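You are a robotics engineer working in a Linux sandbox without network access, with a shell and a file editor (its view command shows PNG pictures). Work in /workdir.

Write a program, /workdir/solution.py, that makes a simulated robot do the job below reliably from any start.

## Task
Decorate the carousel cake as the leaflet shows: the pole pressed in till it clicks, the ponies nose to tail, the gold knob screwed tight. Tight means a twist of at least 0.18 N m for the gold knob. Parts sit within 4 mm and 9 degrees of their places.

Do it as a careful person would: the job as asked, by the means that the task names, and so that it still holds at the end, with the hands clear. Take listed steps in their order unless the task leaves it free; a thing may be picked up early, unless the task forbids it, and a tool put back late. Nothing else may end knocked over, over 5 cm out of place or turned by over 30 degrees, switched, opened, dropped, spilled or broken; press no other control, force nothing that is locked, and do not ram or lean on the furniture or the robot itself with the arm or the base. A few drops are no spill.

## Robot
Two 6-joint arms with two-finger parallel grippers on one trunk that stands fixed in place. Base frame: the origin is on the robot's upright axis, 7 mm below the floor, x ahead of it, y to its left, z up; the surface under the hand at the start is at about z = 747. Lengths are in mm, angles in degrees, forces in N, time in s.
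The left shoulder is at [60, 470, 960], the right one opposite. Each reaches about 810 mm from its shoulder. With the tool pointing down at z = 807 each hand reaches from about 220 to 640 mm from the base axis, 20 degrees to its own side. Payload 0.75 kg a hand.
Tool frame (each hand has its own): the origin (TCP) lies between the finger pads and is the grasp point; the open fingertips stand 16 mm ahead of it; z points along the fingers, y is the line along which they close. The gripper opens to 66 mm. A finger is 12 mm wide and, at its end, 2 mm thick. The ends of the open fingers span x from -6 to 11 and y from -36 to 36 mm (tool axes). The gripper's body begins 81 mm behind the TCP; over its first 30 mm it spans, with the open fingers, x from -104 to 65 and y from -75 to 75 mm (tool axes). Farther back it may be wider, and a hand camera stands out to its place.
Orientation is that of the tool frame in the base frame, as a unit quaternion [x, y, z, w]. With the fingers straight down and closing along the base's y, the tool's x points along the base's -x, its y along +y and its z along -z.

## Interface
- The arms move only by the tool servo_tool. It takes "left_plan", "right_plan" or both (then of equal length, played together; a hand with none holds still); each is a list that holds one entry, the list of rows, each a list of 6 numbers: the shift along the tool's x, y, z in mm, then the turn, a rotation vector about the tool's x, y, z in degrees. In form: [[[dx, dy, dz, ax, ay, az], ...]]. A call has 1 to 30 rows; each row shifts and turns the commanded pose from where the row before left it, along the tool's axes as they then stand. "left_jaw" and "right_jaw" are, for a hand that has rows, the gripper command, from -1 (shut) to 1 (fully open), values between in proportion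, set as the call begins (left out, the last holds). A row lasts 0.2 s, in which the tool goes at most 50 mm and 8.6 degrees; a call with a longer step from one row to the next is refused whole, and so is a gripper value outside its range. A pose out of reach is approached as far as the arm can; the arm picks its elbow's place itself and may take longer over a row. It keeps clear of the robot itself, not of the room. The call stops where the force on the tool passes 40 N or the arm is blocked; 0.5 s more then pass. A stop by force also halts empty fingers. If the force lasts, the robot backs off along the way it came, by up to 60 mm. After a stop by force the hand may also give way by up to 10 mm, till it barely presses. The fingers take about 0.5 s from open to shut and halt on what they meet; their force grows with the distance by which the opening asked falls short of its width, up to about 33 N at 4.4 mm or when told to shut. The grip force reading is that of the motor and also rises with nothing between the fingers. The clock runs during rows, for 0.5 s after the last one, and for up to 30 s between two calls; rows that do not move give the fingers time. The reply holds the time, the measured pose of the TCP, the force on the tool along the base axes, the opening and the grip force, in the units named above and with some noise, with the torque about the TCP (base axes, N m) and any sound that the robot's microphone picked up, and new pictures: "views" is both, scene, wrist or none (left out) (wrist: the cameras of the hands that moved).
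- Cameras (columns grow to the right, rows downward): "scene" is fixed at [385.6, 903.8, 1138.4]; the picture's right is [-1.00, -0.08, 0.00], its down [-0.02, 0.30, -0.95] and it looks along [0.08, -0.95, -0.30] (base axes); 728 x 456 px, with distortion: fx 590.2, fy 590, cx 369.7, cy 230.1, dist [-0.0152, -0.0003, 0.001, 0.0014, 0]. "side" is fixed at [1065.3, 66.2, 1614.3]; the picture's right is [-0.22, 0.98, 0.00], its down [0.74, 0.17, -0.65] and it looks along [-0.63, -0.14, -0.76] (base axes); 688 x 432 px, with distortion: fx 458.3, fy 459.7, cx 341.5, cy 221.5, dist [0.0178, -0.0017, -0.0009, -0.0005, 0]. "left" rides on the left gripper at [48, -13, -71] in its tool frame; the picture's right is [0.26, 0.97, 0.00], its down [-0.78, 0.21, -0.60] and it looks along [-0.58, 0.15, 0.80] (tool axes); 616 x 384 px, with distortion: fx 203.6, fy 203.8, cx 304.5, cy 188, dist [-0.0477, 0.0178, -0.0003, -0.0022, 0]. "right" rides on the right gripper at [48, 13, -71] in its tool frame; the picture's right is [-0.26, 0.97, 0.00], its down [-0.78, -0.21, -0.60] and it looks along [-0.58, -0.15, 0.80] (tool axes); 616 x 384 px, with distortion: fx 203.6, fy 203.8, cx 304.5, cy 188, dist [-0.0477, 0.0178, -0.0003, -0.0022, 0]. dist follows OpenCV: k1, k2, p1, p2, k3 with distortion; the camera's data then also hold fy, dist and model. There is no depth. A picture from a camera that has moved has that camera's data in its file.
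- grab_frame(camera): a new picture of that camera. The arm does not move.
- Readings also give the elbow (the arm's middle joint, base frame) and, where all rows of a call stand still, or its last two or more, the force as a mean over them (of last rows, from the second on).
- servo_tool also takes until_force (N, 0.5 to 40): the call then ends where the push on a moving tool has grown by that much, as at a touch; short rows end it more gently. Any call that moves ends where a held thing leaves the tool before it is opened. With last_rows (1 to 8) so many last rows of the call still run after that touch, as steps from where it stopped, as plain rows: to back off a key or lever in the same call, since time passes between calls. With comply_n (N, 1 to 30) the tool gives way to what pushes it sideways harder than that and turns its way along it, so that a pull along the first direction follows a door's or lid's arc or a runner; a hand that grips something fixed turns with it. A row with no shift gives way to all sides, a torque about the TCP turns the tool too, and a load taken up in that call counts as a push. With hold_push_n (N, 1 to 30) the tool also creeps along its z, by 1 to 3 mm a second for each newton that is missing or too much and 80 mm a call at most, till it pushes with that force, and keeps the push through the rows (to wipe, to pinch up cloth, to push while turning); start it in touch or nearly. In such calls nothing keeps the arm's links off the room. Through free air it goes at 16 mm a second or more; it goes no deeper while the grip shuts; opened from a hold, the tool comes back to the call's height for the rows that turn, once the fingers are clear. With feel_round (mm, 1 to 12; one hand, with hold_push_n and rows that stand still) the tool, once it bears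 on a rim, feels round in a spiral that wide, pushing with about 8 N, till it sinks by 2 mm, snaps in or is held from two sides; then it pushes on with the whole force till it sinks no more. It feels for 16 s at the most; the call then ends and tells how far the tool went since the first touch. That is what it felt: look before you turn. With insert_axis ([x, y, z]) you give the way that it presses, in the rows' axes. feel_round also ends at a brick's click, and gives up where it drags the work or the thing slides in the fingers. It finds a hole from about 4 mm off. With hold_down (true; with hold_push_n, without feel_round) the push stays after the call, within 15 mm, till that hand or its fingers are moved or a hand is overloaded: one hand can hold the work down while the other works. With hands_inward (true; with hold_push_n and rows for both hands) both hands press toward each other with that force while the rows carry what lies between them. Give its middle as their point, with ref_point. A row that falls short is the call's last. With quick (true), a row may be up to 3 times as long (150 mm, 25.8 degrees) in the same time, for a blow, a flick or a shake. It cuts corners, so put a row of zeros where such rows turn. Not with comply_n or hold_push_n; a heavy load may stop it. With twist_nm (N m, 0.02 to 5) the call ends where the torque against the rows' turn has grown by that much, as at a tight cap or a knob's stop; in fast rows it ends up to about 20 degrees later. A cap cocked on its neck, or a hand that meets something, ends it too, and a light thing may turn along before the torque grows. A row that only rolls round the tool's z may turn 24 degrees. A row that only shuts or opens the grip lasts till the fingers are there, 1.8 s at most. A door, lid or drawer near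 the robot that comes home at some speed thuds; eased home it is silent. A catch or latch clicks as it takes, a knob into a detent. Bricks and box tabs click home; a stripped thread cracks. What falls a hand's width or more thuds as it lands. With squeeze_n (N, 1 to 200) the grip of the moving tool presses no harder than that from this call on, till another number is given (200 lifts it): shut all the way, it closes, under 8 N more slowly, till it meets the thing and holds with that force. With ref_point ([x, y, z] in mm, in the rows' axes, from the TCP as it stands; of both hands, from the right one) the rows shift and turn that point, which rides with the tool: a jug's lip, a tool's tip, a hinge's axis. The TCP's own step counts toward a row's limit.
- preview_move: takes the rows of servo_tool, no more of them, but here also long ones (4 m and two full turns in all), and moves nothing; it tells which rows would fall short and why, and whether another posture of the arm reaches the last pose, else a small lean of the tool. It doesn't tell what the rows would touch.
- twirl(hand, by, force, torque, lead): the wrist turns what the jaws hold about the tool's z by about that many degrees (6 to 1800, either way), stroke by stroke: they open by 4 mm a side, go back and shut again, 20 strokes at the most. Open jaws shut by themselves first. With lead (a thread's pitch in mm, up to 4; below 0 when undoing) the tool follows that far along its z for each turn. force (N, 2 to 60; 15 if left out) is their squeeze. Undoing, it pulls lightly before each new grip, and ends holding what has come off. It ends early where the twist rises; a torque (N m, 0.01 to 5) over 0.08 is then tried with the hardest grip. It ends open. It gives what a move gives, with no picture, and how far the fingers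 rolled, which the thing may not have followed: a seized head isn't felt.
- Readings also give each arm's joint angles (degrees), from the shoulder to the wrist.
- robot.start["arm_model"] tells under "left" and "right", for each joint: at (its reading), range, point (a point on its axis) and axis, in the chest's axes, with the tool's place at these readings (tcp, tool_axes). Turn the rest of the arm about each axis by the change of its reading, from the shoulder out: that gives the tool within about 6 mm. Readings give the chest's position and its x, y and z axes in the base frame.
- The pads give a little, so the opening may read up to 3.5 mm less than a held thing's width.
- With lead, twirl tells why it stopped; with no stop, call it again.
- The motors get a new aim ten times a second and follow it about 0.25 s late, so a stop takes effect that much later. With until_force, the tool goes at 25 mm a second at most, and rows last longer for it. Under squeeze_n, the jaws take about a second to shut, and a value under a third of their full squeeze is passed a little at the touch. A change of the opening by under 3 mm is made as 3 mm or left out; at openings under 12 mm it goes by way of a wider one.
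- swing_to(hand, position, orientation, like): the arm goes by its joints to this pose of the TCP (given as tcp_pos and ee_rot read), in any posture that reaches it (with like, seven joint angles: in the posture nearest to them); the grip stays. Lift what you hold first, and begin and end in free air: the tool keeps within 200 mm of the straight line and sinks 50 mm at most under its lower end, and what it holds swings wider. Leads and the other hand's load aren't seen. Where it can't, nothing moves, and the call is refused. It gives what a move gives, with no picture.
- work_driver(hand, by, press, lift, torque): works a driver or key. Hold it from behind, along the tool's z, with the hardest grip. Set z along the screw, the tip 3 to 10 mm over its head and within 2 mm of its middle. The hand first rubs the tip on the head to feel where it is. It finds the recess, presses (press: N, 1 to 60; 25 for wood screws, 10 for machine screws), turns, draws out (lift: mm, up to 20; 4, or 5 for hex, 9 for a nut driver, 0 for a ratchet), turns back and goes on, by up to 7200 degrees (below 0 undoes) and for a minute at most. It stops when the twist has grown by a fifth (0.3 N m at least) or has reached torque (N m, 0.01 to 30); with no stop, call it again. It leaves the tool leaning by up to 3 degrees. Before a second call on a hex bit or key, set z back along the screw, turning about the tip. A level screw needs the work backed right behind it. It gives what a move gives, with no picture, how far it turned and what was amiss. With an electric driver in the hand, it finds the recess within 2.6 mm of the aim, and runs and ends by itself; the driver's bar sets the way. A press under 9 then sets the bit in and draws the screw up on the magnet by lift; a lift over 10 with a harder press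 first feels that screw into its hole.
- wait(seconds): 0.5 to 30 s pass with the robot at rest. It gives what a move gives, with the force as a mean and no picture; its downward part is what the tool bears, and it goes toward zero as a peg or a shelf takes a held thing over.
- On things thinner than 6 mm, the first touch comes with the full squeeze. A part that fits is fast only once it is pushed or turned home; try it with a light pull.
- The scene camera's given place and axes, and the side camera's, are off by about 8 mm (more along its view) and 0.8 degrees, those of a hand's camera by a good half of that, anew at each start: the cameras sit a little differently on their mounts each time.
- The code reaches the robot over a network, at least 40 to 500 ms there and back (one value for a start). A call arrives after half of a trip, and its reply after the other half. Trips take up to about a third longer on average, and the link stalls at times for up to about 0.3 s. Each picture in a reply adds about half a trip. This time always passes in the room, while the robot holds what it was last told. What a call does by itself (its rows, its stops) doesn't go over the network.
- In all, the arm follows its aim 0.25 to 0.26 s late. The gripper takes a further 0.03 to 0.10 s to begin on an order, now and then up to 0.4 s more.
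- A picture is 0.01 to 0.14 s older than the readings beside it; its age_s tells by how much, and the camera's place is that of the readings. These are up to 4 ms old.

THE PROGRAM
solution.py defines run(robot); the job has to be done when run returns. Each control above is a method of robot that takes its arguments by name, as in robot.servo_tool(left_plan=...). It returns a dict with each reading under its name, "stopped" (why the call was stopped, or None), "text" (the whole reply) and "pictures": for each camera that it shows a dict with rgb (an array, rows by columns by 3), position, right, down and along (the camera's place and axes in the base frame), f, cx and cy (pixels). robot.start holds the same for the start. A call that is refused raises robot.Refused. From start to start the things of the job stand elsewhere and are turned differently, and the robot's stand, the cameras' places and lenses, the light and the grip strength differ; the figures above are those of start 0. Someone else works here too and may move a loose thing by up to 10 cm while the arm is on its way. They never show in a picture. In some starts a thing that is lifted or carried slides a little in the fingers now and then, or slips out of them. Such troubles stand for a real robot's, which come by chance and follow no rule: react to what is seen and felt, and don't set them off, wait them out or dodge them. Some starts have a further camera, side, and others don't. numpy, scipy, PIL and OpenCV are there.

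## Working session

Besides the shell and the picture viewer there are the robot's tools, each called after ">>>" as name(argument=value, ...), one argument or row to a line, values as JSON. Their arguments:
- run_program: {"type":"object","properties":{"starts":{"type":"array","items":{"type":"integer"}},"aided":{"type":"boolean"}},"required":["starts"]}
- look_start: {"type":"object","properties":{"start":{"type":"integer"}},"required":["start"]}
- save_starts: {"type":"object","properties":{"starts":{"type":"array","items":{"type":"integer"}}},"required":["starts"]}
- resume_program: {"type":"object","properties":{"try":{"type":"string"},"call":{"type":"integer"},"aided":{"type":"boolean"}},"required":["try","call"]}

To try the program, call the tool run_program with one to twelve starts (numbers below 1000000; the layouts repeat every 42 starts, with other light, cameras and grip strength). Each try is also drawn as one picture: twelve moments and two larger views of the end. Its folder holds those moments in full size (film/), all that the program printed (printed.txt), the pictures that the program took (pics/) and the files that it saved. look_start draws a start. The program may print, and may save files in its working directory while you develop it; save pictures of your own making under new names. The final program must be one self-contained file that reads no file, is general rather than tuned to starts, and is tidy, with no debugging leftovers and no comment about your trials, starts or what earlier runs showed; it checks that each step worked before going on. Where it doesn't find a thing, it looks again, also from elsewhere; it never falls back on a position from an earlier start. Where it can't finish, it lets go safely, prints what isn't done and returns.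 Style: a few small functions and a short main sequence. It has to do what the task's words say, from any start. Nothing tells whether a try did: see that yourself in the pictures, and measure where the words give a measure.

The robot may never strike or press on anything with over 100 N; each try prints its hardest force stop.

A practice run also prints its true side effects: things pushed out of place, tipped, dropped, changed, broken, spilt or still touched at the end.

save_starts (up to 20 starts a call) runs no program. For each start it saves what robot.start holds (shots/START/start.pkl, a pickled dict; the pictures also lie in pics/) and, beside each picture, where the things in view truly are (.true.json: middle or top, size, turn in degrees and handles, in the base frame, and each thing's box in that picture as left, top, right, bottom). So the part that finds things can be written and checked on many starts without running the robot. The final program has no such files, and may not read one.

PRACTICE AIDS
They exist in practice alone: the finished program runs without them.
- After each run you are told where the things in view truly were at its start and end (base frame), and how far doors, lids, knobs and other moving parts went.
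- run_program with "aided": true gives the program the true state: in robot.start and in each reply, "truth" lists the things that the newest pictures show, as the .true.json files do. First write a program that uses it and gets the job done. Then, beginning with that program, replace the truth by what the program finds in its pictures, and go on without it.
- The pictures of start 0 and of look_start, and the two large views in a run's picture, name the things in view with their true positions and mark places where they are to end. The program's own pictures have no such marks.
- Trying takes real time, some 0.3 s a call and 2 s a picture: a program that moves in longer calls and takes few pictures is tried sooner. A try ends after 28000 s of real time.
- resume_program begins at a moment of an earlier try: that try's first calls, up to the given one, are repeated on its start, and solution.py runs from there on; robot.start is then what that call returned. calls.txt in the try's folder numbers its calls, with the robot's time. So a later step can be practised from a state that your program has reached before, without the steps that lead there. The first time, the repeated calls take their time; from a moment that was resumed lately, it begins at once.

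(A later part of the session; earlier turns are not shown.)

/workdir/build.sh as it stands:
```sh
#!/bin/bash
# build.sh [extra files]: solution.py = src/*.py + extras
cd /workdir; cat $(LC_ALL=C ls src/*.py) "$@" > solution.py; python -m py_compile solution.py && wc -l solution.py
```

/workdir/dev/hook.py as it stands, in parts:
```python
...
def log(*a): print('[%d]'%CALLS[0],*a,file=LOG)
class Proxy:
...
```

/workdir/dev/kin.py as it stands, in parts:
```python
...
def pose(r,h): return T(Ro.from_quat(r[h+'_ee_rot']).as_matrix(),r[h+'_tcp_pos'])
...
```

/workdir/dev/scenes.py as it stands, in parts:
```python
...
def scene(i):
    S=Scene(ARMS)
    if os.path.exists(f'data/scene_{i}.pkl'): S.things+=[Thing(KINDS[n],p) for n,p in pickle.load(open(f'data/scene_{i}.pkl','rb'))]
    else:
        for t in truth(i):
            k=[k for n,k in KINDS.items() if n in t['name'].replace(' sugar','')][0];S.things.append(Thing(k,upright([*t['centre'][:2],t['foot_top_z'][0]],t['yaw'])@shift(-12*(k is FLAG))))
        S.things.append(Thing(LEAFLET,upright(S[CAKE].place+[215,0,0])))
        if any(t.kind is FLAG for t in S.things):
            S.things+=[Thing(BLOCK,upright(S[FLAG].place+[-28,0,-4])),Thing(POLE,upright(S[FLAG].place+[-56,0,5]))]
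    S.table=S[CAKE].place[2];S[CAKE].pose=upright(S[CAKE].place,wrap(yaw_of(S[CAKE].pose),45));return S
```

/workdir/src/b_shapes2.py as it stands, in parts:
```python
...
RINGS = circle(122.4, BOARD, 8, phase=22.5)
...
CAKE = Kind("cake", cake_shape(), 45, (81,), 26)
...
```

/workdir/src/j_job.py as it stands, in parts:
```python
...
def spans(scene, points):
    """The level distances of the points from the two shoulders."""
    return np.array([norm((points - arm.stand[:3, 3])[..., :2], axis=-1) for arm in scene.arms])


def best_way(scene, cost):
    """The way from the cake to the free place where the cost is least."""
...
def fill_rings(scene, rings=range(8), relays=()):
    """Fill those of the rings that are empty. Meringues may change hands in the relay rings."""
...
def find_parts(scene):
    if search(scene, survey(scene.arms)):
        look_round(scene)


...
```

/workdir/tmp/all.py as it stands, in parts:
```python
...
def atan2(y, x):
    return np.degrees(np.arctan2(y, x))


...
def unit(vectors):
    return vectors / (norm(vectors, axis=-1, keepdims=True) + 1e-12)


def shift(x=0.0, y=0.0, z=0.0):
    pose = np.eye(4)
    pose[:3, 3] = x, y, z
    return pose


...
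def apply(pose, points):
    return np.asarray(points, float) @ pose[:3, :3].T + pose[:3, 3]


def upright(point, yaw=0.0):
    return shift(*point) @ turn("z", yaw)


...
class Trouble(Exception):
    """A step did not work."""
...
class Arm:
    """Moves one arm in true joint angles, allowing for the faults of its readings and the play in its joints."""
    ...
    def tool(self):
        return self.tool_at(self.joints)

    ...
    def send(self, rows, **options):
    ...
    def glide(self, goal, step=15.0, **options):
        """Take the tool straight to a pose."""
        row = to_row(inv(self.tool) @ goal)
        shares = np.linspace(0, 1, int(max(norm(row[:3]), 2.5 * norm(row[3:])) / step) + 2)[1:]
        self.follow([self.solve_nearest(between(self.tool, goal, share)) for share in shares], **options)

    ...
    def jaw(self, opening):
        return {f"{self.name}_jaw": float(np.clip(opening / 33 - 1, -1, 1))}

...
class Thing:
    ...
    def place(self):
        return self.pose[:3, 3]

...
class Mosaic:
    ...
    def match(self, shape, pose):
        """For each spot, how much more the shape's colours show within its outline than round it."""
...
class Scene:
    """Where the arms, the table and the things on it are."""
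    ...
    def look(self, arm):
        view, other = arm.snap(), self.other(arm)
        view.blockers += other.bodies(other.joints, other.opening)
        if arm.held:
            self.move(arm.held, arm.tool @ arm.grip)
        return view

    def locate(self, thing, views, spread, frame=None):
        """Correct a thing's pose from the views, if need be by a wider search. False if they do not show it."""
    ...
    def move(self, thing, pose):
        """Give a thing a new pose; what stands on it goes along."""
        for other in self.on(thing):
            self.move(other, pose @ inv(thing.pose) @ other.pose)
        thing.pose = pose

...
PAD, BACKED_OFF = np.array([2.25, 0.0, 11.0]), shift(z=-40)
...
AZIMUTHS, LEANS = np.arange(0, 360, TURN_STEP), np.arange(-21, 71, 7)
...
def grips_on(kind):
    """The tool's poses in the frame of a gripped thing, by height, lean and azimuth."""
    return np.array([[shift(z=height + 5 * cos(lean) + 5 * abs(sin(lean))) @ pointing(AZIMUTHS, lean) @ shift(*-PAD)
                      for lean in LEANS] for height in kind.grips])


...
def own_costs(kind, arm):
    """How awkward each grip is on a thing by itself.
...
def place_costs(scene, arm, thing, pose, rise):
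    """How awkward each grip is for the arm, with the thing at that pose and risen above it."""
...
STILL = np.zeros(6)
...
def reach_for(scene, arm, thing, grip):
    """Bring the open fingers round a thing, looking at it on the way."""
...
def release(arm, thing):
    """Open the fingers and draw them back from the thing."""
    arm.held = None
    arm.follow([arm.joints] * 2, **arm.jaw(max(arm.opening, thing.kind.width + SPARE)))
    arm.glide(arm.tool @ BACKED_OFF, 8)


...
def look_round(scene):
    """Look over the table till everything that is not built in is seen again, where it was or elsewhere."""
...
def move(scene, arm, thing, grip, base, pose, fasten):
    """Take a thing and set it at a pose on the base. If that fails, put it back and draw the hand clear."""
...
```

```bash
cd /workdir && cat > dev/slide_test.py <<'E'

def run(robot):
    P=Proxy(robot);S=Scene([Arm(P,"left",1),Arm(P,"right",-1)]);find_parts(S);fill_rings(S,(4,5));look_round(S)
    cake=S[CAKE];home=cake.place.copy()
    far=home+best_way(S,lambda places:sum(np.maximum(spans(S,places+RINGS[r]).min(0),570) for r in (0,7)))
    def state():
        T=P.grab_frame(camera='scene')['truth'];c=[t for t in T if 'cake' in t['name']][0]
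        M=[t for t in T if 'mering' in t['name'] and norm(np.subtract(t['centre'],c['centre']))<150]
        return c,M
    foot=state()[0]['foot_top_z'][0]
    def slide(way,h,gap,mode):
        CAKE.grips=(h,);grips_on.cache_clear();own_costs.cache_clear()
        start=upright(cake.place,atan2(way[1],way[0]))
        costs=np.array([own_costs(CAKE,arm)+place_costs(S,arm,cake,start,25)+place_costs(S,arm,cake,shift(*way)@start,25) for arm in S.arms])
        costs[...,AZIMUTHS%180!=90]=np.inf
        number,*index=np.unravel_index(costs.argmin(),costs.shape)
        arm,grip=S.arms[number],inv(cake.pose)@start@grips_on(CAKE)[tuple(index)];out=[]
        try:
            reach_for(S,arm,cake,grip)
            if gap<38: arm.send([STILL],**arm.jaw(gap))
            for part in [*np.linspace(0*way,way+(gap-26)/2*unit(way),int(norm(way)/20)+2)[1:],way]:
                goal=shift(*part)@cake.pose@grip;dz=(arm.tool-goal)[2,3]
                if mode=='z': arm.glide(shift(z=np.clip(dz,-2,4))@goal,5)
                elif mode=='up': arm.glide(goal,5,push=-1.5)
                elif mode=='slow': arm.glide(goal,2)
                else: arm.glide(goal,5)
                c,M=state();side=np.cross(unit(way),apply(arm.tool,PAD)-c['centre'])[2]
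                out.append('%d(%.0f,%.0f,%.0f)'%(foot-c['foot_top_z'][0],(arm.tool-goal)[2,3],arm.reply[arm.name+'_force'][2],side))
            S.move(cake,shift(*way)@cake.pose)
        finally:
            release(arm,cake)
        arm.glide(shift(z=100)@arm.tool)
        log('SLIDE',h,gap,mode,arm.name,LEANS[index[1]],'pull' if way[0]<0 else 'push',*out,[t['tilt'] for t in M])
        if not S.locate(cake,[S.look(arm)],[4,4,.5,0,0,3]): raise Trouble('no slide')
    rng=np.random.default_rng(1)
    for rep in range(3):
        for v in ((77,38,''),(74,31,''),(74,31,'z'),(74,31,'up'),(74,31,'slow')):
            for p in (far,home):
                with suppress(Trouble):
                    try: slide(p+[*rng.uniform(-4,4,2),0]-cake.place,*v)
                    except Trouble: look_round(S)
E
python - <<'E'
import re,glob
for f in sorted(glob.glob('/workdir/runs/050*/log.txt')+glob.glob('/workdir/runs/049*/log.txt')):
    print(f.split('/')[3],[re.sub(r'\.\d*','',l.split('at')[1].strip()) for l in open(f) if 'CAKE at' in l])
E
./build.sh dev/hook.py dev/slide_test.py; nproc; free -g
```

```text
049_start56 ['[ 343 -104  741]', '[444 -69 742]']
049_start59 ['[ 334  -107  737]', '[463 -31 737]']
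049_start84 ['[347 -10 734]', '[431  -1 734]']
049_start85 ['[347 -85 736]', '[457 -19 737 ]']
049_start86 ['[ 428 -210  730]', '[ 450 -197  730]']
049_start87 ['[340   1 739]', '[477  -0 740]']
049_start88 ['[ 398 -180  734]', '[ 434 -160  734]']
049_start89 ['[ 371 -144  740]', '[461 -93 741]']
050_start103 ['[ 346 -115  741 ]', '[406 -79 741]']
050_start104 ['[344   7 728 ]', '[444  -3 730]']
050_start105 ['[ 346  -116  727]', '[417 -55 727]']
050_start106 ['[ 367 -140   733]', '[ 456 -108  733]']
050_start107 ['[342  89 736]', '[355 118 734]', '[487  42 738]', '[468  10 736 ]']
050_start108 ['[346    5 736]']
050_start110 ['[ 379 -145  729 ]', '[ 409 -115  730]']
050_start111 ['[ 344 -115  738]', '[475 -85 739]']
050_start112 ['[343  -4 732]', '[492   0 732]']
050_start84 ['[345   8 734]', '[429   3 734]']
050_start86 ['[ 419 -202   732]', '[ 454 -169  732]']
1848 solution.py
2
               total        used        free      shared  buff/cache   available
Mem:               3           0           3           0           0           3
Swap:              0           0           0
```

>>> run_program(
  starts=[108,59,84],
  aided=true,
)

```text
start 108: the program ran to its end; ended at 1497 s after 1113 calls; force stops 0; side effects: none; picture: runs/057_start108/film.png
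truly, at the start (base frame, mm): carousel ring cake middle [503.0, 16.0, 783.0], turned -94.0 degrees; carousel deck middle [637.0, 260.0, 746.0], turned -94.0 degrees; carousel barrel middle [400.0, -378.0, 774.0], turned 107.0 degrees; white sugar pony middle [601.0, -210.0, 783.0], turned -106.0 degrees; pink sugar pony middle [526.0, -269.0, 783.0], turned -106.0 degrees; white sugar pony middle [558.0, -360.0, 783.0], turned -106.0 degrees; pink sugar pony middle [580.0, -285.0, 783.0], turned -106.0 degrees; white sugar pony middle [504.0, -344.0, 783.0], turned -106.0 degrees; pink sugar pony middle [547.0, -194.0, 783.0], turned -106.0 degrees; striped canopy middle [417.0, 277.0, 756.0], turned -101.0 degrees; blue flag middle [694.0, 423.0, 770.0], turned -70.0 degrees; pink meringue middle [389.0, -174.0, 752.0], turned 2.0 degrees; yellow meringue middle [293.0, -382.0, 752.0], turned -5.0 degrees; pink meringue middle [448.0, -291.0, 752.0], turned 168.0 degrees; yellow meringue middle [445.0, -208.0, 752.0], turned 71.0 degrees; pink meringue middle [407.0, -260.0, 752.0], turned 105.0 degrees
truly, at the end (base frame, mm): carousel ring cake middle [506.0, 17.0, 783.0], turned -99.0 degrees; carousel deck middle [637.0, 260.0, 746.0], turned -94.0 degrees; carousel barrel middle [400.0, -378.0, 774.0], turned 107.0 degrees; white sugar pony middle [601.0, -210.0, 783.0], turned -106.0 degrees; pink sugar pony middle [526.0, -269.0, 783.0], turned -106.0 degrees; white sugar pony middle [558.0, -360.0, 783.0], turned -106.0 degrees; pink sugar pony middle [580.0, -285.0, 783.0], turned -106.0 degrees; white sugar pony middle [504.0, -344.0, 783.0], turned -106.0 degrees; pink sugar pony middle [547.0, -194.0, 783.0], turned -106.0 degrees; striped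 canopy middle [417.0, 277.0, 756.0], turned -101.0 degrees; blue flag middle [694.0, 423.0, 770.0], turned -70.0 degrees; pink meringue middle [385.0, -12.0, 762.0], turned 104.0 degrees; yellow meringue middle [293.0, -382.0, 752.0], turned -5.0 degrees; pink meringue middle [448.0, -291.0, 752.0], turned 168.0 degrees; yellow meringue middle [441.0, -88.0, 764.0], turned 163.0 degrees; pink meringue middle [407.0, -260.0, 752.0], turned 105.0 degrees

start 59: the program ran to its end; ended at 1357 s after 1056 calls; force stops 0; side effects: none; picture: runs/057_start59/film.png
truly, at the start (base frame, mm): carousel ring cake middle [488.0, -27.0, 783.0], turned -87.0 degrees; carousel deck middle [558.0, 234.0, 746.0], turned -78.0 degrees; carousel barrel middle [743.0, -311.0, 774.0], turned -3.0 degrees; white sugar pony middle [622.0, -212.0, 783.0], turned -86.0 degrees; pink sugar pony middle [572.0, -294.0, 783.0], turned -86.0 degrees; white sugar pony middle [634.0, -367.0, 783.0], turned -86.0 degrees; pink sugar pony middle [628.0, -289.0, 783.0], turned -86.0 degrees; white sugar pony middle [578.0, -371.0, 783.0], turned -86.0 degrees; pink sugar pony middle [566.0, -216.0, 783.0], turned -86.0 degrees; striped canopy middle [369.0, 228.0, 756.0], turned -94.0 degrees; blue flag middle [531.0, 370.0, 769.0], turned -118.0 degrees; pink meringue middle [699.0, -266.0, 752.0], turned -164.0 degrees; yellow meringue middle [460.0, -239.0, 752.0], turned 84.0 degrees; pink meringue middle [408.0, -269.0, 752.0], turned -34.0 degrees; yellow meringue middle [424.0, -350.0, 752.0], turned -89.0 degrees; pink meringue middle [483.0, -336.0, 752.0], turned 59.0 degrees
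truly, at the end (base frame, mm): carousel ring cake middle [493.0, -24.0, 783.0], turned -83.0 degrees; carousel deck middle [558.0, 234.0, 746.0], turned -78.0 degrees; carousel barrel middle [743.0, -311.0, 774.0], turned -3.0 degrees; white sugar pony middle [622.0, -212.0, 783.0], turned -86.0 degrees; pink sugar pony middle [572.0, -294.0, 783.0], turned -86.0 degrees; white sugar pony middle [634.0, -367.0, 783.0], turned -86.0 degrees; pink sugar pony middle [628.0, -289.0, 783.0], turned -86.0 degrees; white sugar pony middle [578.0, -371.0, 783.0], turned -86.0 degrees; pink sugar pony middle [566.0, -216.0, 783.0], turned -86.0 degrees; striped canopy middle [369.0, 228.0, 756.0], turned -94.0 degrees; blue flag middle [531.0, 370.0, 769.0], turned -118.0 degrees; pink meringue middle [699.0, -266.0, 752.0], turned -164.0 degrees; yellow meringue middle [460.0, -239.0, 752.0], turned 84.0 degrees; pink meringue middle [386.0, -85.0, 764.0], turned -135.0 degrees; yellow meringue middle [424.0, -350.0, 752.0], turned -89.0 degrees; pink meringue middle [483.0, -336.0, 752.0], turned 59.0 degrees

start 84: the program ran to its end; ended at 1283 s after 939 calls; force stops 0; side effects: none; picture: runs/057_start84/film.png
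truly, at the start (base frame, mm): carousel ring cake middle [463.0, 12.0, 777.0], turned -93.0 degrees; carousel deck middle [540.0, 260.0, 741.0], turned -80.0 degrees; carousel barrel middle [664.0, -274.0, 768.0], turned -166.0 degrees; white sugar pony middle [557.0, -197.0, 777.0], turned -99.0 degrees; pink sugar pony middle [490.0, -266.0, 777.0], turned -99.0 degrees; white sugar pony middle [534.0, -352.0, 777.0], turned -99.0 degrees; pink sugar pony middle [545.0, -274.0, 777.0], turned -98.0 degrees; white sugar pony middle [478.0, -343.0, 777.0], turned -99.0 degrees; pink sugar pony middle [501.0, -189.0, 777.0], turned -99.0 degrees; striped canopy middle [345.0, 285.0, 750.0], turned -89.0 degrees; blue flag middle [564.0, 381.0, 764.0], turned -89.0 degrees; pink meringue middle [281.0, 133.0, 747.0], turned 30.0 degrees; yellow meringue middle [293.0, -310.0, 747.0], turned 137.0 degrees; pink meringue middle [275.0, -403.0, 747.0], turned -35.0 degrees; yellow meringue middle [417.0, -240.0, 747.0], turned -134.0 degrees; pink meringue middle [381.0, -177.0, 747.0], turned -171.0 degrees
truly, at the end (base frame, mm): carousel ring cake middle [467.0, 14.0, 777.0], turned -116.0 degrees; carousel deck middle [540.0, 260.0, 741.0], turned -80.0 degrees; carousel barrel middle [664.0, -274.0, 768.0], turned -166.0 degrees; white sugar pony middle [557.0, -197.0, 777.0], turned -99.0 degrees; pink sugar pony middle [490.0, -266.0, 777.0], turned -99.0 degrees; white sugar pony middle [534.0, -352.0, 777.0], turned -99.0 degrees; pink sugar pony middle [545.0, -274.0, 777.0], turned -98.0 degrees; white sugar pony middle [478.0, -343.0, 777.0], turned -99.0 degrees; pink sugar pony middle [501.0, -189.0, 777.0], turned -99.0 degrees; striped canopy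 middle [345.0, 285.0, 750.0], turned -89.0 degrees; blue flag middle [564.0, 381.0, 764.0], turned -89.0 degrees; pink meringue middle [347.0, 23.0, 756.0], turned 130.0 degrees; yellow meringue middle [293.0, -310.0, 747.0], turned 137.0 degrees; pink meringue middle [275.0, -403.0, 747.0], turned -35.0 degrees; yellow meringue middle [374.0, -67.0, 759.0], turned -18.0 degrees; pink meringue middle [381.0, -177.0, 747.0], turned -171.0 degrees
```

```bash
cd /workdir && python - <<'E'
import re,glob,collections
for f in sorted(glob.glob('runs/057*/log.txt')):
    D=collections.defaultdict(list)
    for l in open(f):
        if 'TROUBLE' in l: print(l.strip())
        if 'SLIDE' in l:
            m=re.match(r'\[\d+\] SLIDE (\d+ \d+ \w*) (\w+) (-?\d+) (\w+) (.*) \[(.*)\]',l)
            q=re.findall(r'(-?\d+)\((-?\d+),(-?\d+),(-?\d+)\)',m[5])
            D[m[1],m[4]].append('%s%s %s s%d [%s]'%(m[2][0],m[3],''.join(x[0] for x in q),max((int(x[3]) for x in q[:-1]),key=abs),m[6]))
    print(f)
    for k in D: print(k,' | '.join(D[k]))
E
```

```text
[339] TROUBLE no slide
[380] TROUBLE the cake is not where it should be
[658] TROUBLE no slide
[699] TROUBLE the cake is not where it should be
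[992] TROUBLE no slide
[1033] TROUBLE the cake is not where it should be
runs/057_start108/log.txt
('77 38 ', 'pull') l35 000000000 s-7 [0, 0] | l35 000000002 s-12 [59, 1] | l28 000000000 s-14 [90, 0]
('77 38 ', 'push') l28 000000000 s-3 [0, 0] | l28 000000000 s-6 [90, 0] | l28 000000000 s-14 [90, 0]
('74 31 ', 'pull') l28 000000012 s-19 [3, 0] | l28 000000000 s-10 [90, 0] | l28 000000000 s-14 [90, 0]
('74 31 ', 'push') l28 000000000 s-3 [60, 0] | l28 000000000 s-9 [90, 0] | l28 000000000 s-13 [90, 0]
('74 31 z', 'pull') l28 000000000 s-19 [60, 0] | l28 000000000 s-10 [90, 0] | l28 000000000 s-15 [90, 0]
('74 31 z', 'push') l28 000000000 s-7 [59, 0] | l35 000000000 s-13 [90, 0] | l28 000000000 s-14 [90, 0]
('74 31 up', 'pull') l28 000412000 s-11 [62, 0] | l28 000021100 s-12 [90, 0] | l28 0000000223 s-19 [90, 0]
('74 31 up', 'push') r42 000 s13 [61, 0] | l35 0000 s-12 [90, 0] | l35 000045 s-19 [90, 0]
('74 31 slow', 'pull') l28 00000000 s-15 [60, 0] | l28 000000000 s-11 [90, 0] | l28 00000000 s-6 [90, 0]
('74 31 slow', 'push') l28 000000000 s-2 [60, 0] | l28 0000000000 s-13 [90, 0] | l35 000000000 s-4 [90, 0]
runs/057_start59/log.txt
('77 38 ', 'pull') l35 000000000 s-7 [0] | l35 000000000 s-7 [0] | l35 000000000 s-5 [0]
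('77 38 ', 'push') l28 0000000000 s7 [0] | l35 0000000000 s8 [0] | l35 0000000000 s7 [0]
('74 31 ', 'pull') l28 000000000 s-8 [0] | l35 000000000 s-7 [0] | l35 000000000 s-8 [0]
('74 31 ', 'push') l35 0000000000 s4 [0] | l35 000000000 s7 [0] | l35 0000000000 s8 [0]
('74 31 z', 'pull') l35 0000000000 s-6 [0] | l28 0000000000 s-8 [0] | l28 0000000000 s-6 [0]
('74 31 z', 'push') l35 0000000000 s8 [0] | l35 0000000000 s6 [0] | l28 0000000000 s5 [0]
('74 31 up', 'pull') l35 0000000000 s-6 [0] | l35 000000000 s-6 [0] | l28 000000000 s-7 [0]
('74 31 up', 'push') l35 00000000 s3 [0] | l35 00000000 s5 [0] | l35 00000000 s-6 [0]
('74 31 slow', 'pull') l28 00000000 s-8 [0] | l28 00000000 s-9 [0] | l28 00000000 s-7 [0]
('74 31 slow', 'push') l35 0000000000 s8 [0] | l35 0000000000 s8 [0] | l35 000000000 s6 [0]
[320] TROUBLE no slide
[361] TROUBLE the cake is not where it should be
runs/057_start84/log.txt
('77 38 ', 'pull') l28 0000000 s1 [0, 0] | l28 0000000 s-11 [90, 0] | r28 0000000 s9 [90, 0]
('77 38 ', 'push') l28 0000000 s-7 [0, 0] | l28 0000000 s-11 [90, 0] | r28 0000000 s-2 [90, 0]
('74 31 ', 'pull') l28 0000000 s2 [0, 0] | l21 0000000 s-3 [90, 0] | r28 0000000 s9 [90, 0]
('74 31 ', 'push') l28 00000000 s-5 [0, 0] | l28 0000000 s-5 [90, 0] | l28 0000000 s-7 [90, 0]
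('74 31 z', 'pull') l28 0000000 s1 [0, 0] | l28 0000000 s-2 [90, 0] | l28 0000000 s3 [90, 0]
('74 31 z', 'push') l28 00000000 s-6 [0, 0] | r28 00000000 s-5 [90, 0] | l28 00000000 s-7 [90, 0]
('74 31 up', 'pull') l28 0002112 s-6 [90, 0] | r28 0000000 s10 [90, 0] | l28 00000000 s-3 [90, 0]
('74 31 up', 'push') l28 0000 s-21 [90, 0] | l28 000000 s-20 [90, 0] | r28 000000 s9 [90, 0]
('74 31 slow', 'pull') l21 000000 s-9 [90, 0] | l21 0000000 s2 [90, 0] | r21 000000 s9 [90, 0]
('74 31 slow', 'push') l28 0000000 s-7 [90, 0] | r28 00000000 s-5 [90, 0] | l28 0000000 s-7 [90, 0]
```

```bash
cd /workdir && python - <<'E'
import re,glob,collections
for f in sorted(glob.glob('runs/057*/log.txt')):
    print(f);n=0
    for l in open(f):
        if 'SLIDE' in l:
            m=re.match(r'\[\d+\] SLIDE (\d+ \d+ \w*) (\w+) (-?\d+) (\w+) (.*) \[(.*)\]',l)
            q=re.findall(r'(-?\d+)\((-?\d+),(-?\d+),(-?\d+)\)',m[5])
            if 'up' in m[1]: continue
            n+=1
            if n<(15 if '108' in f else 5): print(m[1],m[4],m[2][0],m[3],'side',' '.join(x[3] for x in q),' z',' '.join(x[1] for x in q))
E
```

```text
runs/057_start108/log.txt
77 38  pull l 35 side -6 -7 -7 -6 -6 -5 -5 -6 -5  z 0 2 2 1 1 1 1 1 -1
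77 38  push l 28 side -2 -3 -3 -1 -1 -1 0 1 3  z -1 -1 -0 1 -0 -0 0 -0 1
74 31  pull l 28 side -5 -9 -12 -12 -13 -15 -18 -19 -18  z 1 2 2 1 1 1 4 6 4
74 31  push l 28 side -2 -3 -2 0 1 2 -0 1 1  z -3 -1 -1 0 1 0 -1 -1 -0
74 31 z pull l 28 side -7 -9 -11 -11 -13 -15 -17 -19 -19  z 2 4 4 6 6 6 5 9 8
74 31 z push l 28 side -3 -4 -6 -5 -5 -5 -6 -7 -7  z -3 -2 -3 -2 -2 -2 -2 -2 -2
74 31 slow pull l 28 side -5 -9 -9 -10 -12 -14 -15 -15  z 3 4 2 1 1 1 1 1
74 31 slow push l 28 side -1 -2 -0 0 2 2 2 1 1  z -2 0 1 1 -0 -1 -0 -0 0
77 38  pull l 35 side -5 -8 -9 -11 -11 -10 -11 -12 -12  z 1 3 2 2 2 2 2 3 2
77 38  push l 28 side -2 -6 -5 -5 -4 -5 -5 -5 -2  z -2 -2 -0 -0 -0 -0 -0 -0 1
74 31  pull l 28 side -5 -7 -6 -8 -8 -8 -10 -10 -9  z 3 4 3 3 1 1 1 1 0
74 31  push l 28 side -4 -7 -8 -8 -8 -8 -8 -9 -8  z -2 -1 -1 -1 -0 -0 -1 -0 -1
74 31 z pull l 28 side -6 -8 -8 -8 -8 -7 -9 -10 -10  z 1 3 4 6 5 5 5 6 5
74 31 z push l 35 side -5 -7 -8 -8 -10 -11 -13 -13 -13  z -2 -3 -3 -3 -3 -3 -2 -1 -1
runs/057_start59/log.txt
77 38  pull l 35 side -5 -6 -6 -5 -6 -6 -7 -6 -6  z -1 -0 -1 -1 -1 -2 -1 1 1
77 38  push l 28 side 4 5 7 6 6 6 7 6 6 6  z -1 -0 -2 3 3 1 1 -1 -0 -1
74 31  pull l 28 side -6 -6 -7 -7 -7 -8 -8 -7 -7  z -3 -1 -1 -1 -2 -1 2 4 4
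74 31  push l 35 side 3 4 4 4 4 4 3 3 2 3  z -0 -1 -2 -0 0 0 1 1 -1 -1
runs/057_start84/log.txt
77 38  pull l 28 side 1 -1 -1 -0 1 1 3  z 2 4 2 2 1 0 -0
77 38  push l 28 side -4 -6 -6 -6 -6 -7 -5  z -2 -2 -2 -0 0 -0 1
74 31  pull l 28 side 1 -0 -0 0 2 1 1  z -1 1 2 3 2 1 1
74 31  push l 28 side -3 -4 -4 -5 -4 -4 -4 -3  z -1 -1 -1 0 1 1 -0 -1
```

```bash
cd /workdir && python - <<'E'
s=open('dev/slide_test.py').read()
s=s.replace("grips_on(CAKE)[tuple(index)];out=[]","grips_on(CAKE)[tuple(index)]@shift(z=int(mode));out=[]")
s=s.replace("for rep in range(3):","for rep in range(5):").replace("((77,38,''),(74,31,''),(74,31,'z'),(74,31,'up'),(74,31,'slow'))","((81,31,'11'),(84,38,'11'),(86,31,'16'))")
s=s.replace("apply(arm.tool,PAD)-c['centre'])[2]","apply(arm.tool@shift(z=-int(mode)),PAD)-c['centre']-off)[2]").replace("    def slide(","    off=cake.place-state()[0]['centre']\n    def slide(")
open('dev/slide_test.py','w').write(s)
E
./build.sh dev/hook.py dev/slide_test.py
```

```text
1849 solution.py
```

>>> run_program(
  starts=[108,107],
  aided=true,
)

```text
start 108: the program ran to its end; ended at 1156 s after 1021 calls; force stops 0; side effects: none; picture: runs/058_start108/film.png
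truly, at the start (base frame, mm): carousel ring cake middle [503.0, 16.0, 783.0], turned -94.0 degrees; carousel deck middle [637.0, 260.0, 746.0], turned -94.0 degrees; carousel barrel middle [400.0, -378.0, 774.0], turned 107.0 degrees; white sugar pony middle [601.0, -210.0, 783.0], turned -106.0 degrees; pink sugar pony middle [526.0, -269.0, 783.0], turned -106.0 degrees; white sugar pony middle [558.0, -360.0, 783.0], turned -106.0 degrees; pink sugar pony middle [580.0, -285.0, 783.0], turned -106.0 degrees; white sugar pony middle [504.0, -344.0, 783.0], turned -106.0 degrees; pink sugar pony middle [547.0, -194.0, 783.0], turned -106.0 degrees; striped canopy middle [417.0, 277.0, 756.0], turned -101.0 degrees; blue flag middle [694.0, 423.0, 770.0], turned -70.0 degrees; pink meringue middle [389.0, -174.0, 752.0], turned 2.0 degrees; yellow meringue middle [293.0, -382.0, 752.0], turned -5.0 degrees; pink meringue middle [448.0, -291.0, 752.0], turned 168.0 degrees; yellow meringue middle [445.0, -208.0, 752.0], turned 71.0 degrees; pink meringue middle [407.0, -260.0, 752.0], turned 105.0 degrees
truly, at the end (base frame, mm): carousel ring cake middle [506.0, 23.0, 783.0], turned -110.0 degrees; carousel deck middle [637.0, 260.0, 746.0], turned -94.0 degrees; carousel barrel middle [400.0, -378.0, 774.0], turned 107.0 degrees; white sugar pony middle [601.0, -210.0, 783.0], turned -106.0 degrees; pink sugar pony middle [526.0, -269.0, 783.0], turned -106.0 degrees; white sugar pony middle [558.0, -360.0, 783.0], turned -106.0 degrees; pink sugar pony middle [580.0, -285.0, 783.0], turned -106.0 degrees; white sugar pony middle [504.0, -344.0, 783.0], turned -106.0 degrees; pink sugar pony middle [547.0, -194.0, 783.0], turned -106.0 degrees; striped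 canopy middle [417.0, 277.0, 756.0], turned -101.0 degrees; blue flag middle [694.0, 423.0, 770.0], turned -70.0 degrees; pink meringue middle [384.0, 17.0, 764.0], turned -163.0 degrees; yellow meringue middle [293.0, -382.0, 752.0], turned -5.0 degrees; pink meringue middle [448.0, -291.0, 752.0], turned 168.0 degrees; yellow meringue middle [423.0, -68.0, 764.0], turned 152.0 degrees; pink meringue middle [407.0, -260.0, 752.0], turned 105.0 degrees

start 107: the program ran to its end; ended at 1205 s after 1103 calls; force stops 0; side effects: none; picture: runs/058_start107/film.png
truly, at the start (base frame, mm): carousel ring cake middle [493.0, 9.0, 778.0], turned -90.0 degrees; carousel deck middle [569.0, 276.0, 742.0], turned -178.0 degrees; carousel barrel middle [307.0, -133.0, 769.0], turned 57.0 degrees; white sugar pony middle [595.0, -196.0, 778.0], turned -87.0 degrees; pink sugar pony middle [543.0, -277.0, 778.0], turned -87.0 degrees; white sugar pony middle [602.0, -352.0, 778.0], turned -87.0 degrees; pink sugar pony middle [599.0, -274.0, 778.0], turned -87.0 degrees; white sugar pony middle [546.0, -355.0, 778.0], turned -87.0 degrees; pink sugar pony middle [539.0, -199.0, 778.0], turned -87.0 degrees; striped canopy middle [366.0, 383.0, 751.0], turned -167.0 degrees; blue flag middle [606.0, 388.0, 765.0], turned -86.0 degrees; pink meringue middle [670.0, -181.0, 748.0], turned 125.0 degrees; yellow meringue middle [383.0, -321.0, 748.0], turned 12.0 degrees; pink meringue middle [717.0, -309.0, 748.0], turned 142.0 degrees; yellow meringue middle [552.0, -493.0, 748.0], turned 101.0 degrees; pink meringue middle [372.0, -246.0, 748.0], turned 104.0 degrees
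truly, at the end (base frame, mm): carousel ring cake middle [501.0, 5.0, 778.0], turned -98.0 degrees; carousel deck middle [569.0, 276.0, 742.0], turned -178.0 degrees; carousel barrel middle [307.0, -133.0, 769.0], turned 57.0 degrees; white sugar pony middle [595.0, -196.0, 778.0], turned -87.0 degrees; pink sugar pony middle [543.0, -277.0, 778.0], turned -87.0 degrees; white sugar pony middle [602.0, -352.0, 778.0], turned -87.0 degrees; pink sugar pony middle [599.0, -274.0, 778.0], turned -87.0 degrees; white sugar pony middle [546.0, -355.0, 778.0], turned -87.0 degrees; pink sugar pony middle [539.0, -199.0, 778.0], turned -87.0 degrees; striped canopy middle [366.0, 383.0, 751.0], turned -167.0 degrees; blue flag middle [606.0, 388.0, 765.0], turned -86.0 degrees; pink meringue middle [670.0, -181.0, 748.0], turned 125.0 degrees; yellow meringue middle [383.0, -321.0, 748.0], turned 12.0 degrees; pink meringue middle [717.0, -309.0, 748.0], turned 142.0 degrees; yellow meringue middle [552.0, -493.0, 748.0], turned 101.0 degrees; pink meringue middle [372.0, -246.0, 748.0], turned 104.0 degrees
```

```bash
cd /workdir && python - <<'E'
import re,glob,collections
for f in sorted(glob.glob('runs/058*/log.txt')):
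    D=collections.defaultdict(list)
    for l in open(f):
        if 'TROUBLE' in l: print(l.strip())
        if 'SLIDE' in l:
            m=re.match(r'\[\d+\] SLIDE (\d+ \d+ \w*) (\w+) (-?\d+) (\w+) (.*) \[(.*)\]',l)
            q=re.findall(r'(-?\d+)\((-?\d+),(-?\d+),(-?\d+)\)',m[5])
            D[m[1],m[4]].append('%s%s %s s%d [%s]'%(m[2][0],m[3],max(x[0] for x in q),max((int(x[3]) for x in q[:-1]),key=abs),m[6]))
    print(f)
    for k in D: print(k,' | '.join(D[k]))
E
```

```text
runs/058_start107/log.txt
('81 31 11', 'pull') r28 0 s4 [] | r28 0 s4 [] | r28 0 s3 [] | r28 0 s5 [] | r28 0 s5 []
('81 31 11', 'push') r28 0 s-1 [] | r28 0 s-4 [] | r28 0 s-2 [] | r28 0 s-2 [] | r28 0 s-2 []
('84 38 11', 'pull') r28 0 s5 [] | r28 0 s4 [] | r28 0 s4 [] | r28 0 s5 [] | r28 0 s1 []
('84 38 11', 'push') r28 4 s1 [] | r28 0 s-3 [] | r28 6 s-4 [] | r28 5 s-2 [] | r28 3 s-7 []
('86 31 16', 'pull') r28 0 s7 [] | r28 0 s4 [] | r28 0 s4 [] | r28 0 s4 [] | r28 0 s4 []
('86 31 16', 'push') r28 0 s-3 [] | r28 0 s5 [] | r28 0 s-1 [] | r28 0 s-1 [] | r28 0 s-1 []
runs/058_start108/log.txt
('81 31 11', 'pull') l35 0 s-4 [0, 0] | l28 0 s-8 [0, 0] | l28 0 s-4 [0, 0] | l28 0 s-5 [0, 0] | l28 0 s-5 [0, 0]
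('81 31 11', 'push') l28 0 s-13 [0, 0] | l28 0 s-10 [0, 0] | l35 0 s-6 [0, 0] | l35 0 s-9 [0, 0] | l35 0 s-8 [0, 0]
('84 38 11', 'pull') l28 0 s-6 [0, 0] | l28 0 s-5 [0, 0] | l28 0 s-3 [0, 0] | l28 0 s-5 [0, 0] | l28 0 s-5 [0, 0]
('84 38 11', 'push') l35 1 s-7 [0, 0] | l28 0 s-5 [0, 0] | l35 0 s-4 [0, 0] | l35 0 s-4 [0, 0] | l35 0 s-5 [0, 0]
('86 31 16', 'pull') l28 0 s-5 [0, 0] | l28 0 s-4 [0, 0] | l35 0 s-5 [0, 0] | l35 0 s-4 [0, 0] | l35 0 s-5 [0, 0]
('86 31 16', 'push') l35 0 s-8 [0, 0] | l28 0 s-4 [0, 0] | l35 0 s-6 [0, 0] | l35 0 s-6 [0, 0] | l35 0 s-7 [0, 0]
```

```bash
cd /workdir && python - <<'E'
from dev.ed import sub
sub('src/b_shapes2*','45, (81,), 26)','45, (86,), 26)')
sub('src/j_*','''    """Slide the cake, its socket caged between the open fingers."""''','''    """Slide the cake, its socket caged between the broad parts of the fingers."""''')
sub('src/j_*','''start @ grips_on(CAKE)[tuple(index)]
''','''start @ grips_on(CAKE)[tuple(index)] @ shift(z=16)
''')
E
cat src/a_geometry.py | sed -n 60,132p
```

```text
def from_row(row):
    """The pose for a shift and a rotation vector."""
    pose = shift(*row[:3])
    pose[:3, :3] = cv2.Rodrigues(np.radians(row[3:6]))[0]
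    return pose


def to_row(pose):
    return np.r_[pose[:3, 3], Rotation.from_matrix(pose[:3, :3]).as_rotvec(degrees=True)]


def apply(pose, points):
    return np.asarray(points, float) @ pose[:3, :3].T + pose[:3, 3]


def upright(point, yaw=0.0):
    return shift(*point) @ turn("z", yaw)


def yaw_of(pose):
    return atan2(pose[1, 0], pose[0, 0])


def tilt_of(pose):
    return atan2(norm(pose[:2, 2]), pose[2, 2])


def between(start, end, share):
    return start @ from_row(to_row(inv(start) @ end) * share)


def camera_pose(picture):
    pose = shift(*picture["position"])
    pose[:3, :3] = Rotation.from_matrix(np.c_[picture["right"], picture["down"], picture["along"]]).as_matrix()
    return pose


def pointing(azimuth, lean, roll=0.0):
    """The tool pointing down, its fingers leaning toward the azimuth."""
    return turn("z", azimuth) @ turn("y", 180 - np.asarray(lean)) @ turn("z", roll)


def link_poses(joints):
    """The poses of the forearm (at the elbow) and of the tool, seen from the shoulder."""
    q = np.moveaxis(np.asarray(joints, float), -1, 0)
    elbow = turn("z", q[0]) @ turn("y", q[1]) @ shift(ELBOW_OFFSET, 0, UPPER_ARM) @ turn("y", q[2]) @ turn("z", q[3])
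    return elbow, elbow @ shift(z=FOREARM) @ turn("y", q[4]) @ turn("z", q[5]) @ shift(z=HAND)


def solve_joints(tools):
    """The joint angles for one or many tool poses; NaN where they are out of reach."""
    wrist = tools[..., :3, 3] - HAND * tools[..., :3, 2]
    upper, offset = np.hypot(UPPER_ARM, ELBOW_OFFSET), atan2(ELBOW_OFFSET, UPPER_ARM)
    stretch = ((wrist ** 2).sum(-1) - upper ** 2 - FOREARM ** 2) / (2 * upper * FOREARM)
    bend = np.degrees(np.arccos(np.where(abs(stretch) <= 1, stretch, np.nan)))
    waist = atan2(wrist[..., 1], wrist[..., 0])
    lift = (atan2(norm(wrist[..., :2], axis=-1), wrist[..., 2]) - offset
            - atan2(FOREARM * sin(bend), upper + FOREARM * stretch))
    rest = np.swapaxes(turn("z", waist) @ turn("y", lift + bend + offset), -1, -2) @ tools
    return np.stack([waist, lift, bend + offset, atan2(rest[..., 1, 2], rest[..., 0, 2]),
                     atan2(norm(rest[..., :2, 2], axis=-1), rest[..., 2, 2]),
                     atan2(rest[..., 2, 1], -rest[..., 2, 0])], -1)


def joint_margin(joints):
    return np.nan_to_num(np.minimum(joints - JOINT_LOW, JOINT_HIGH - joints).min(-1), nan=-99)


def within_reach(tool, reach):
    """The pose, drawn level toward the shoulder as far as the wrist needs to lie within that distance."""
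    wrist = tool[:3, 3] - HAND * tool[:3, 2]
    excess = norm(wrist[:2]) - np.sqrt(max(reach ** 2 - wrist[2] ** 2, 0))
    return shift(*-max(excess, 0) * unit(wrist[:2])) @ tool
```

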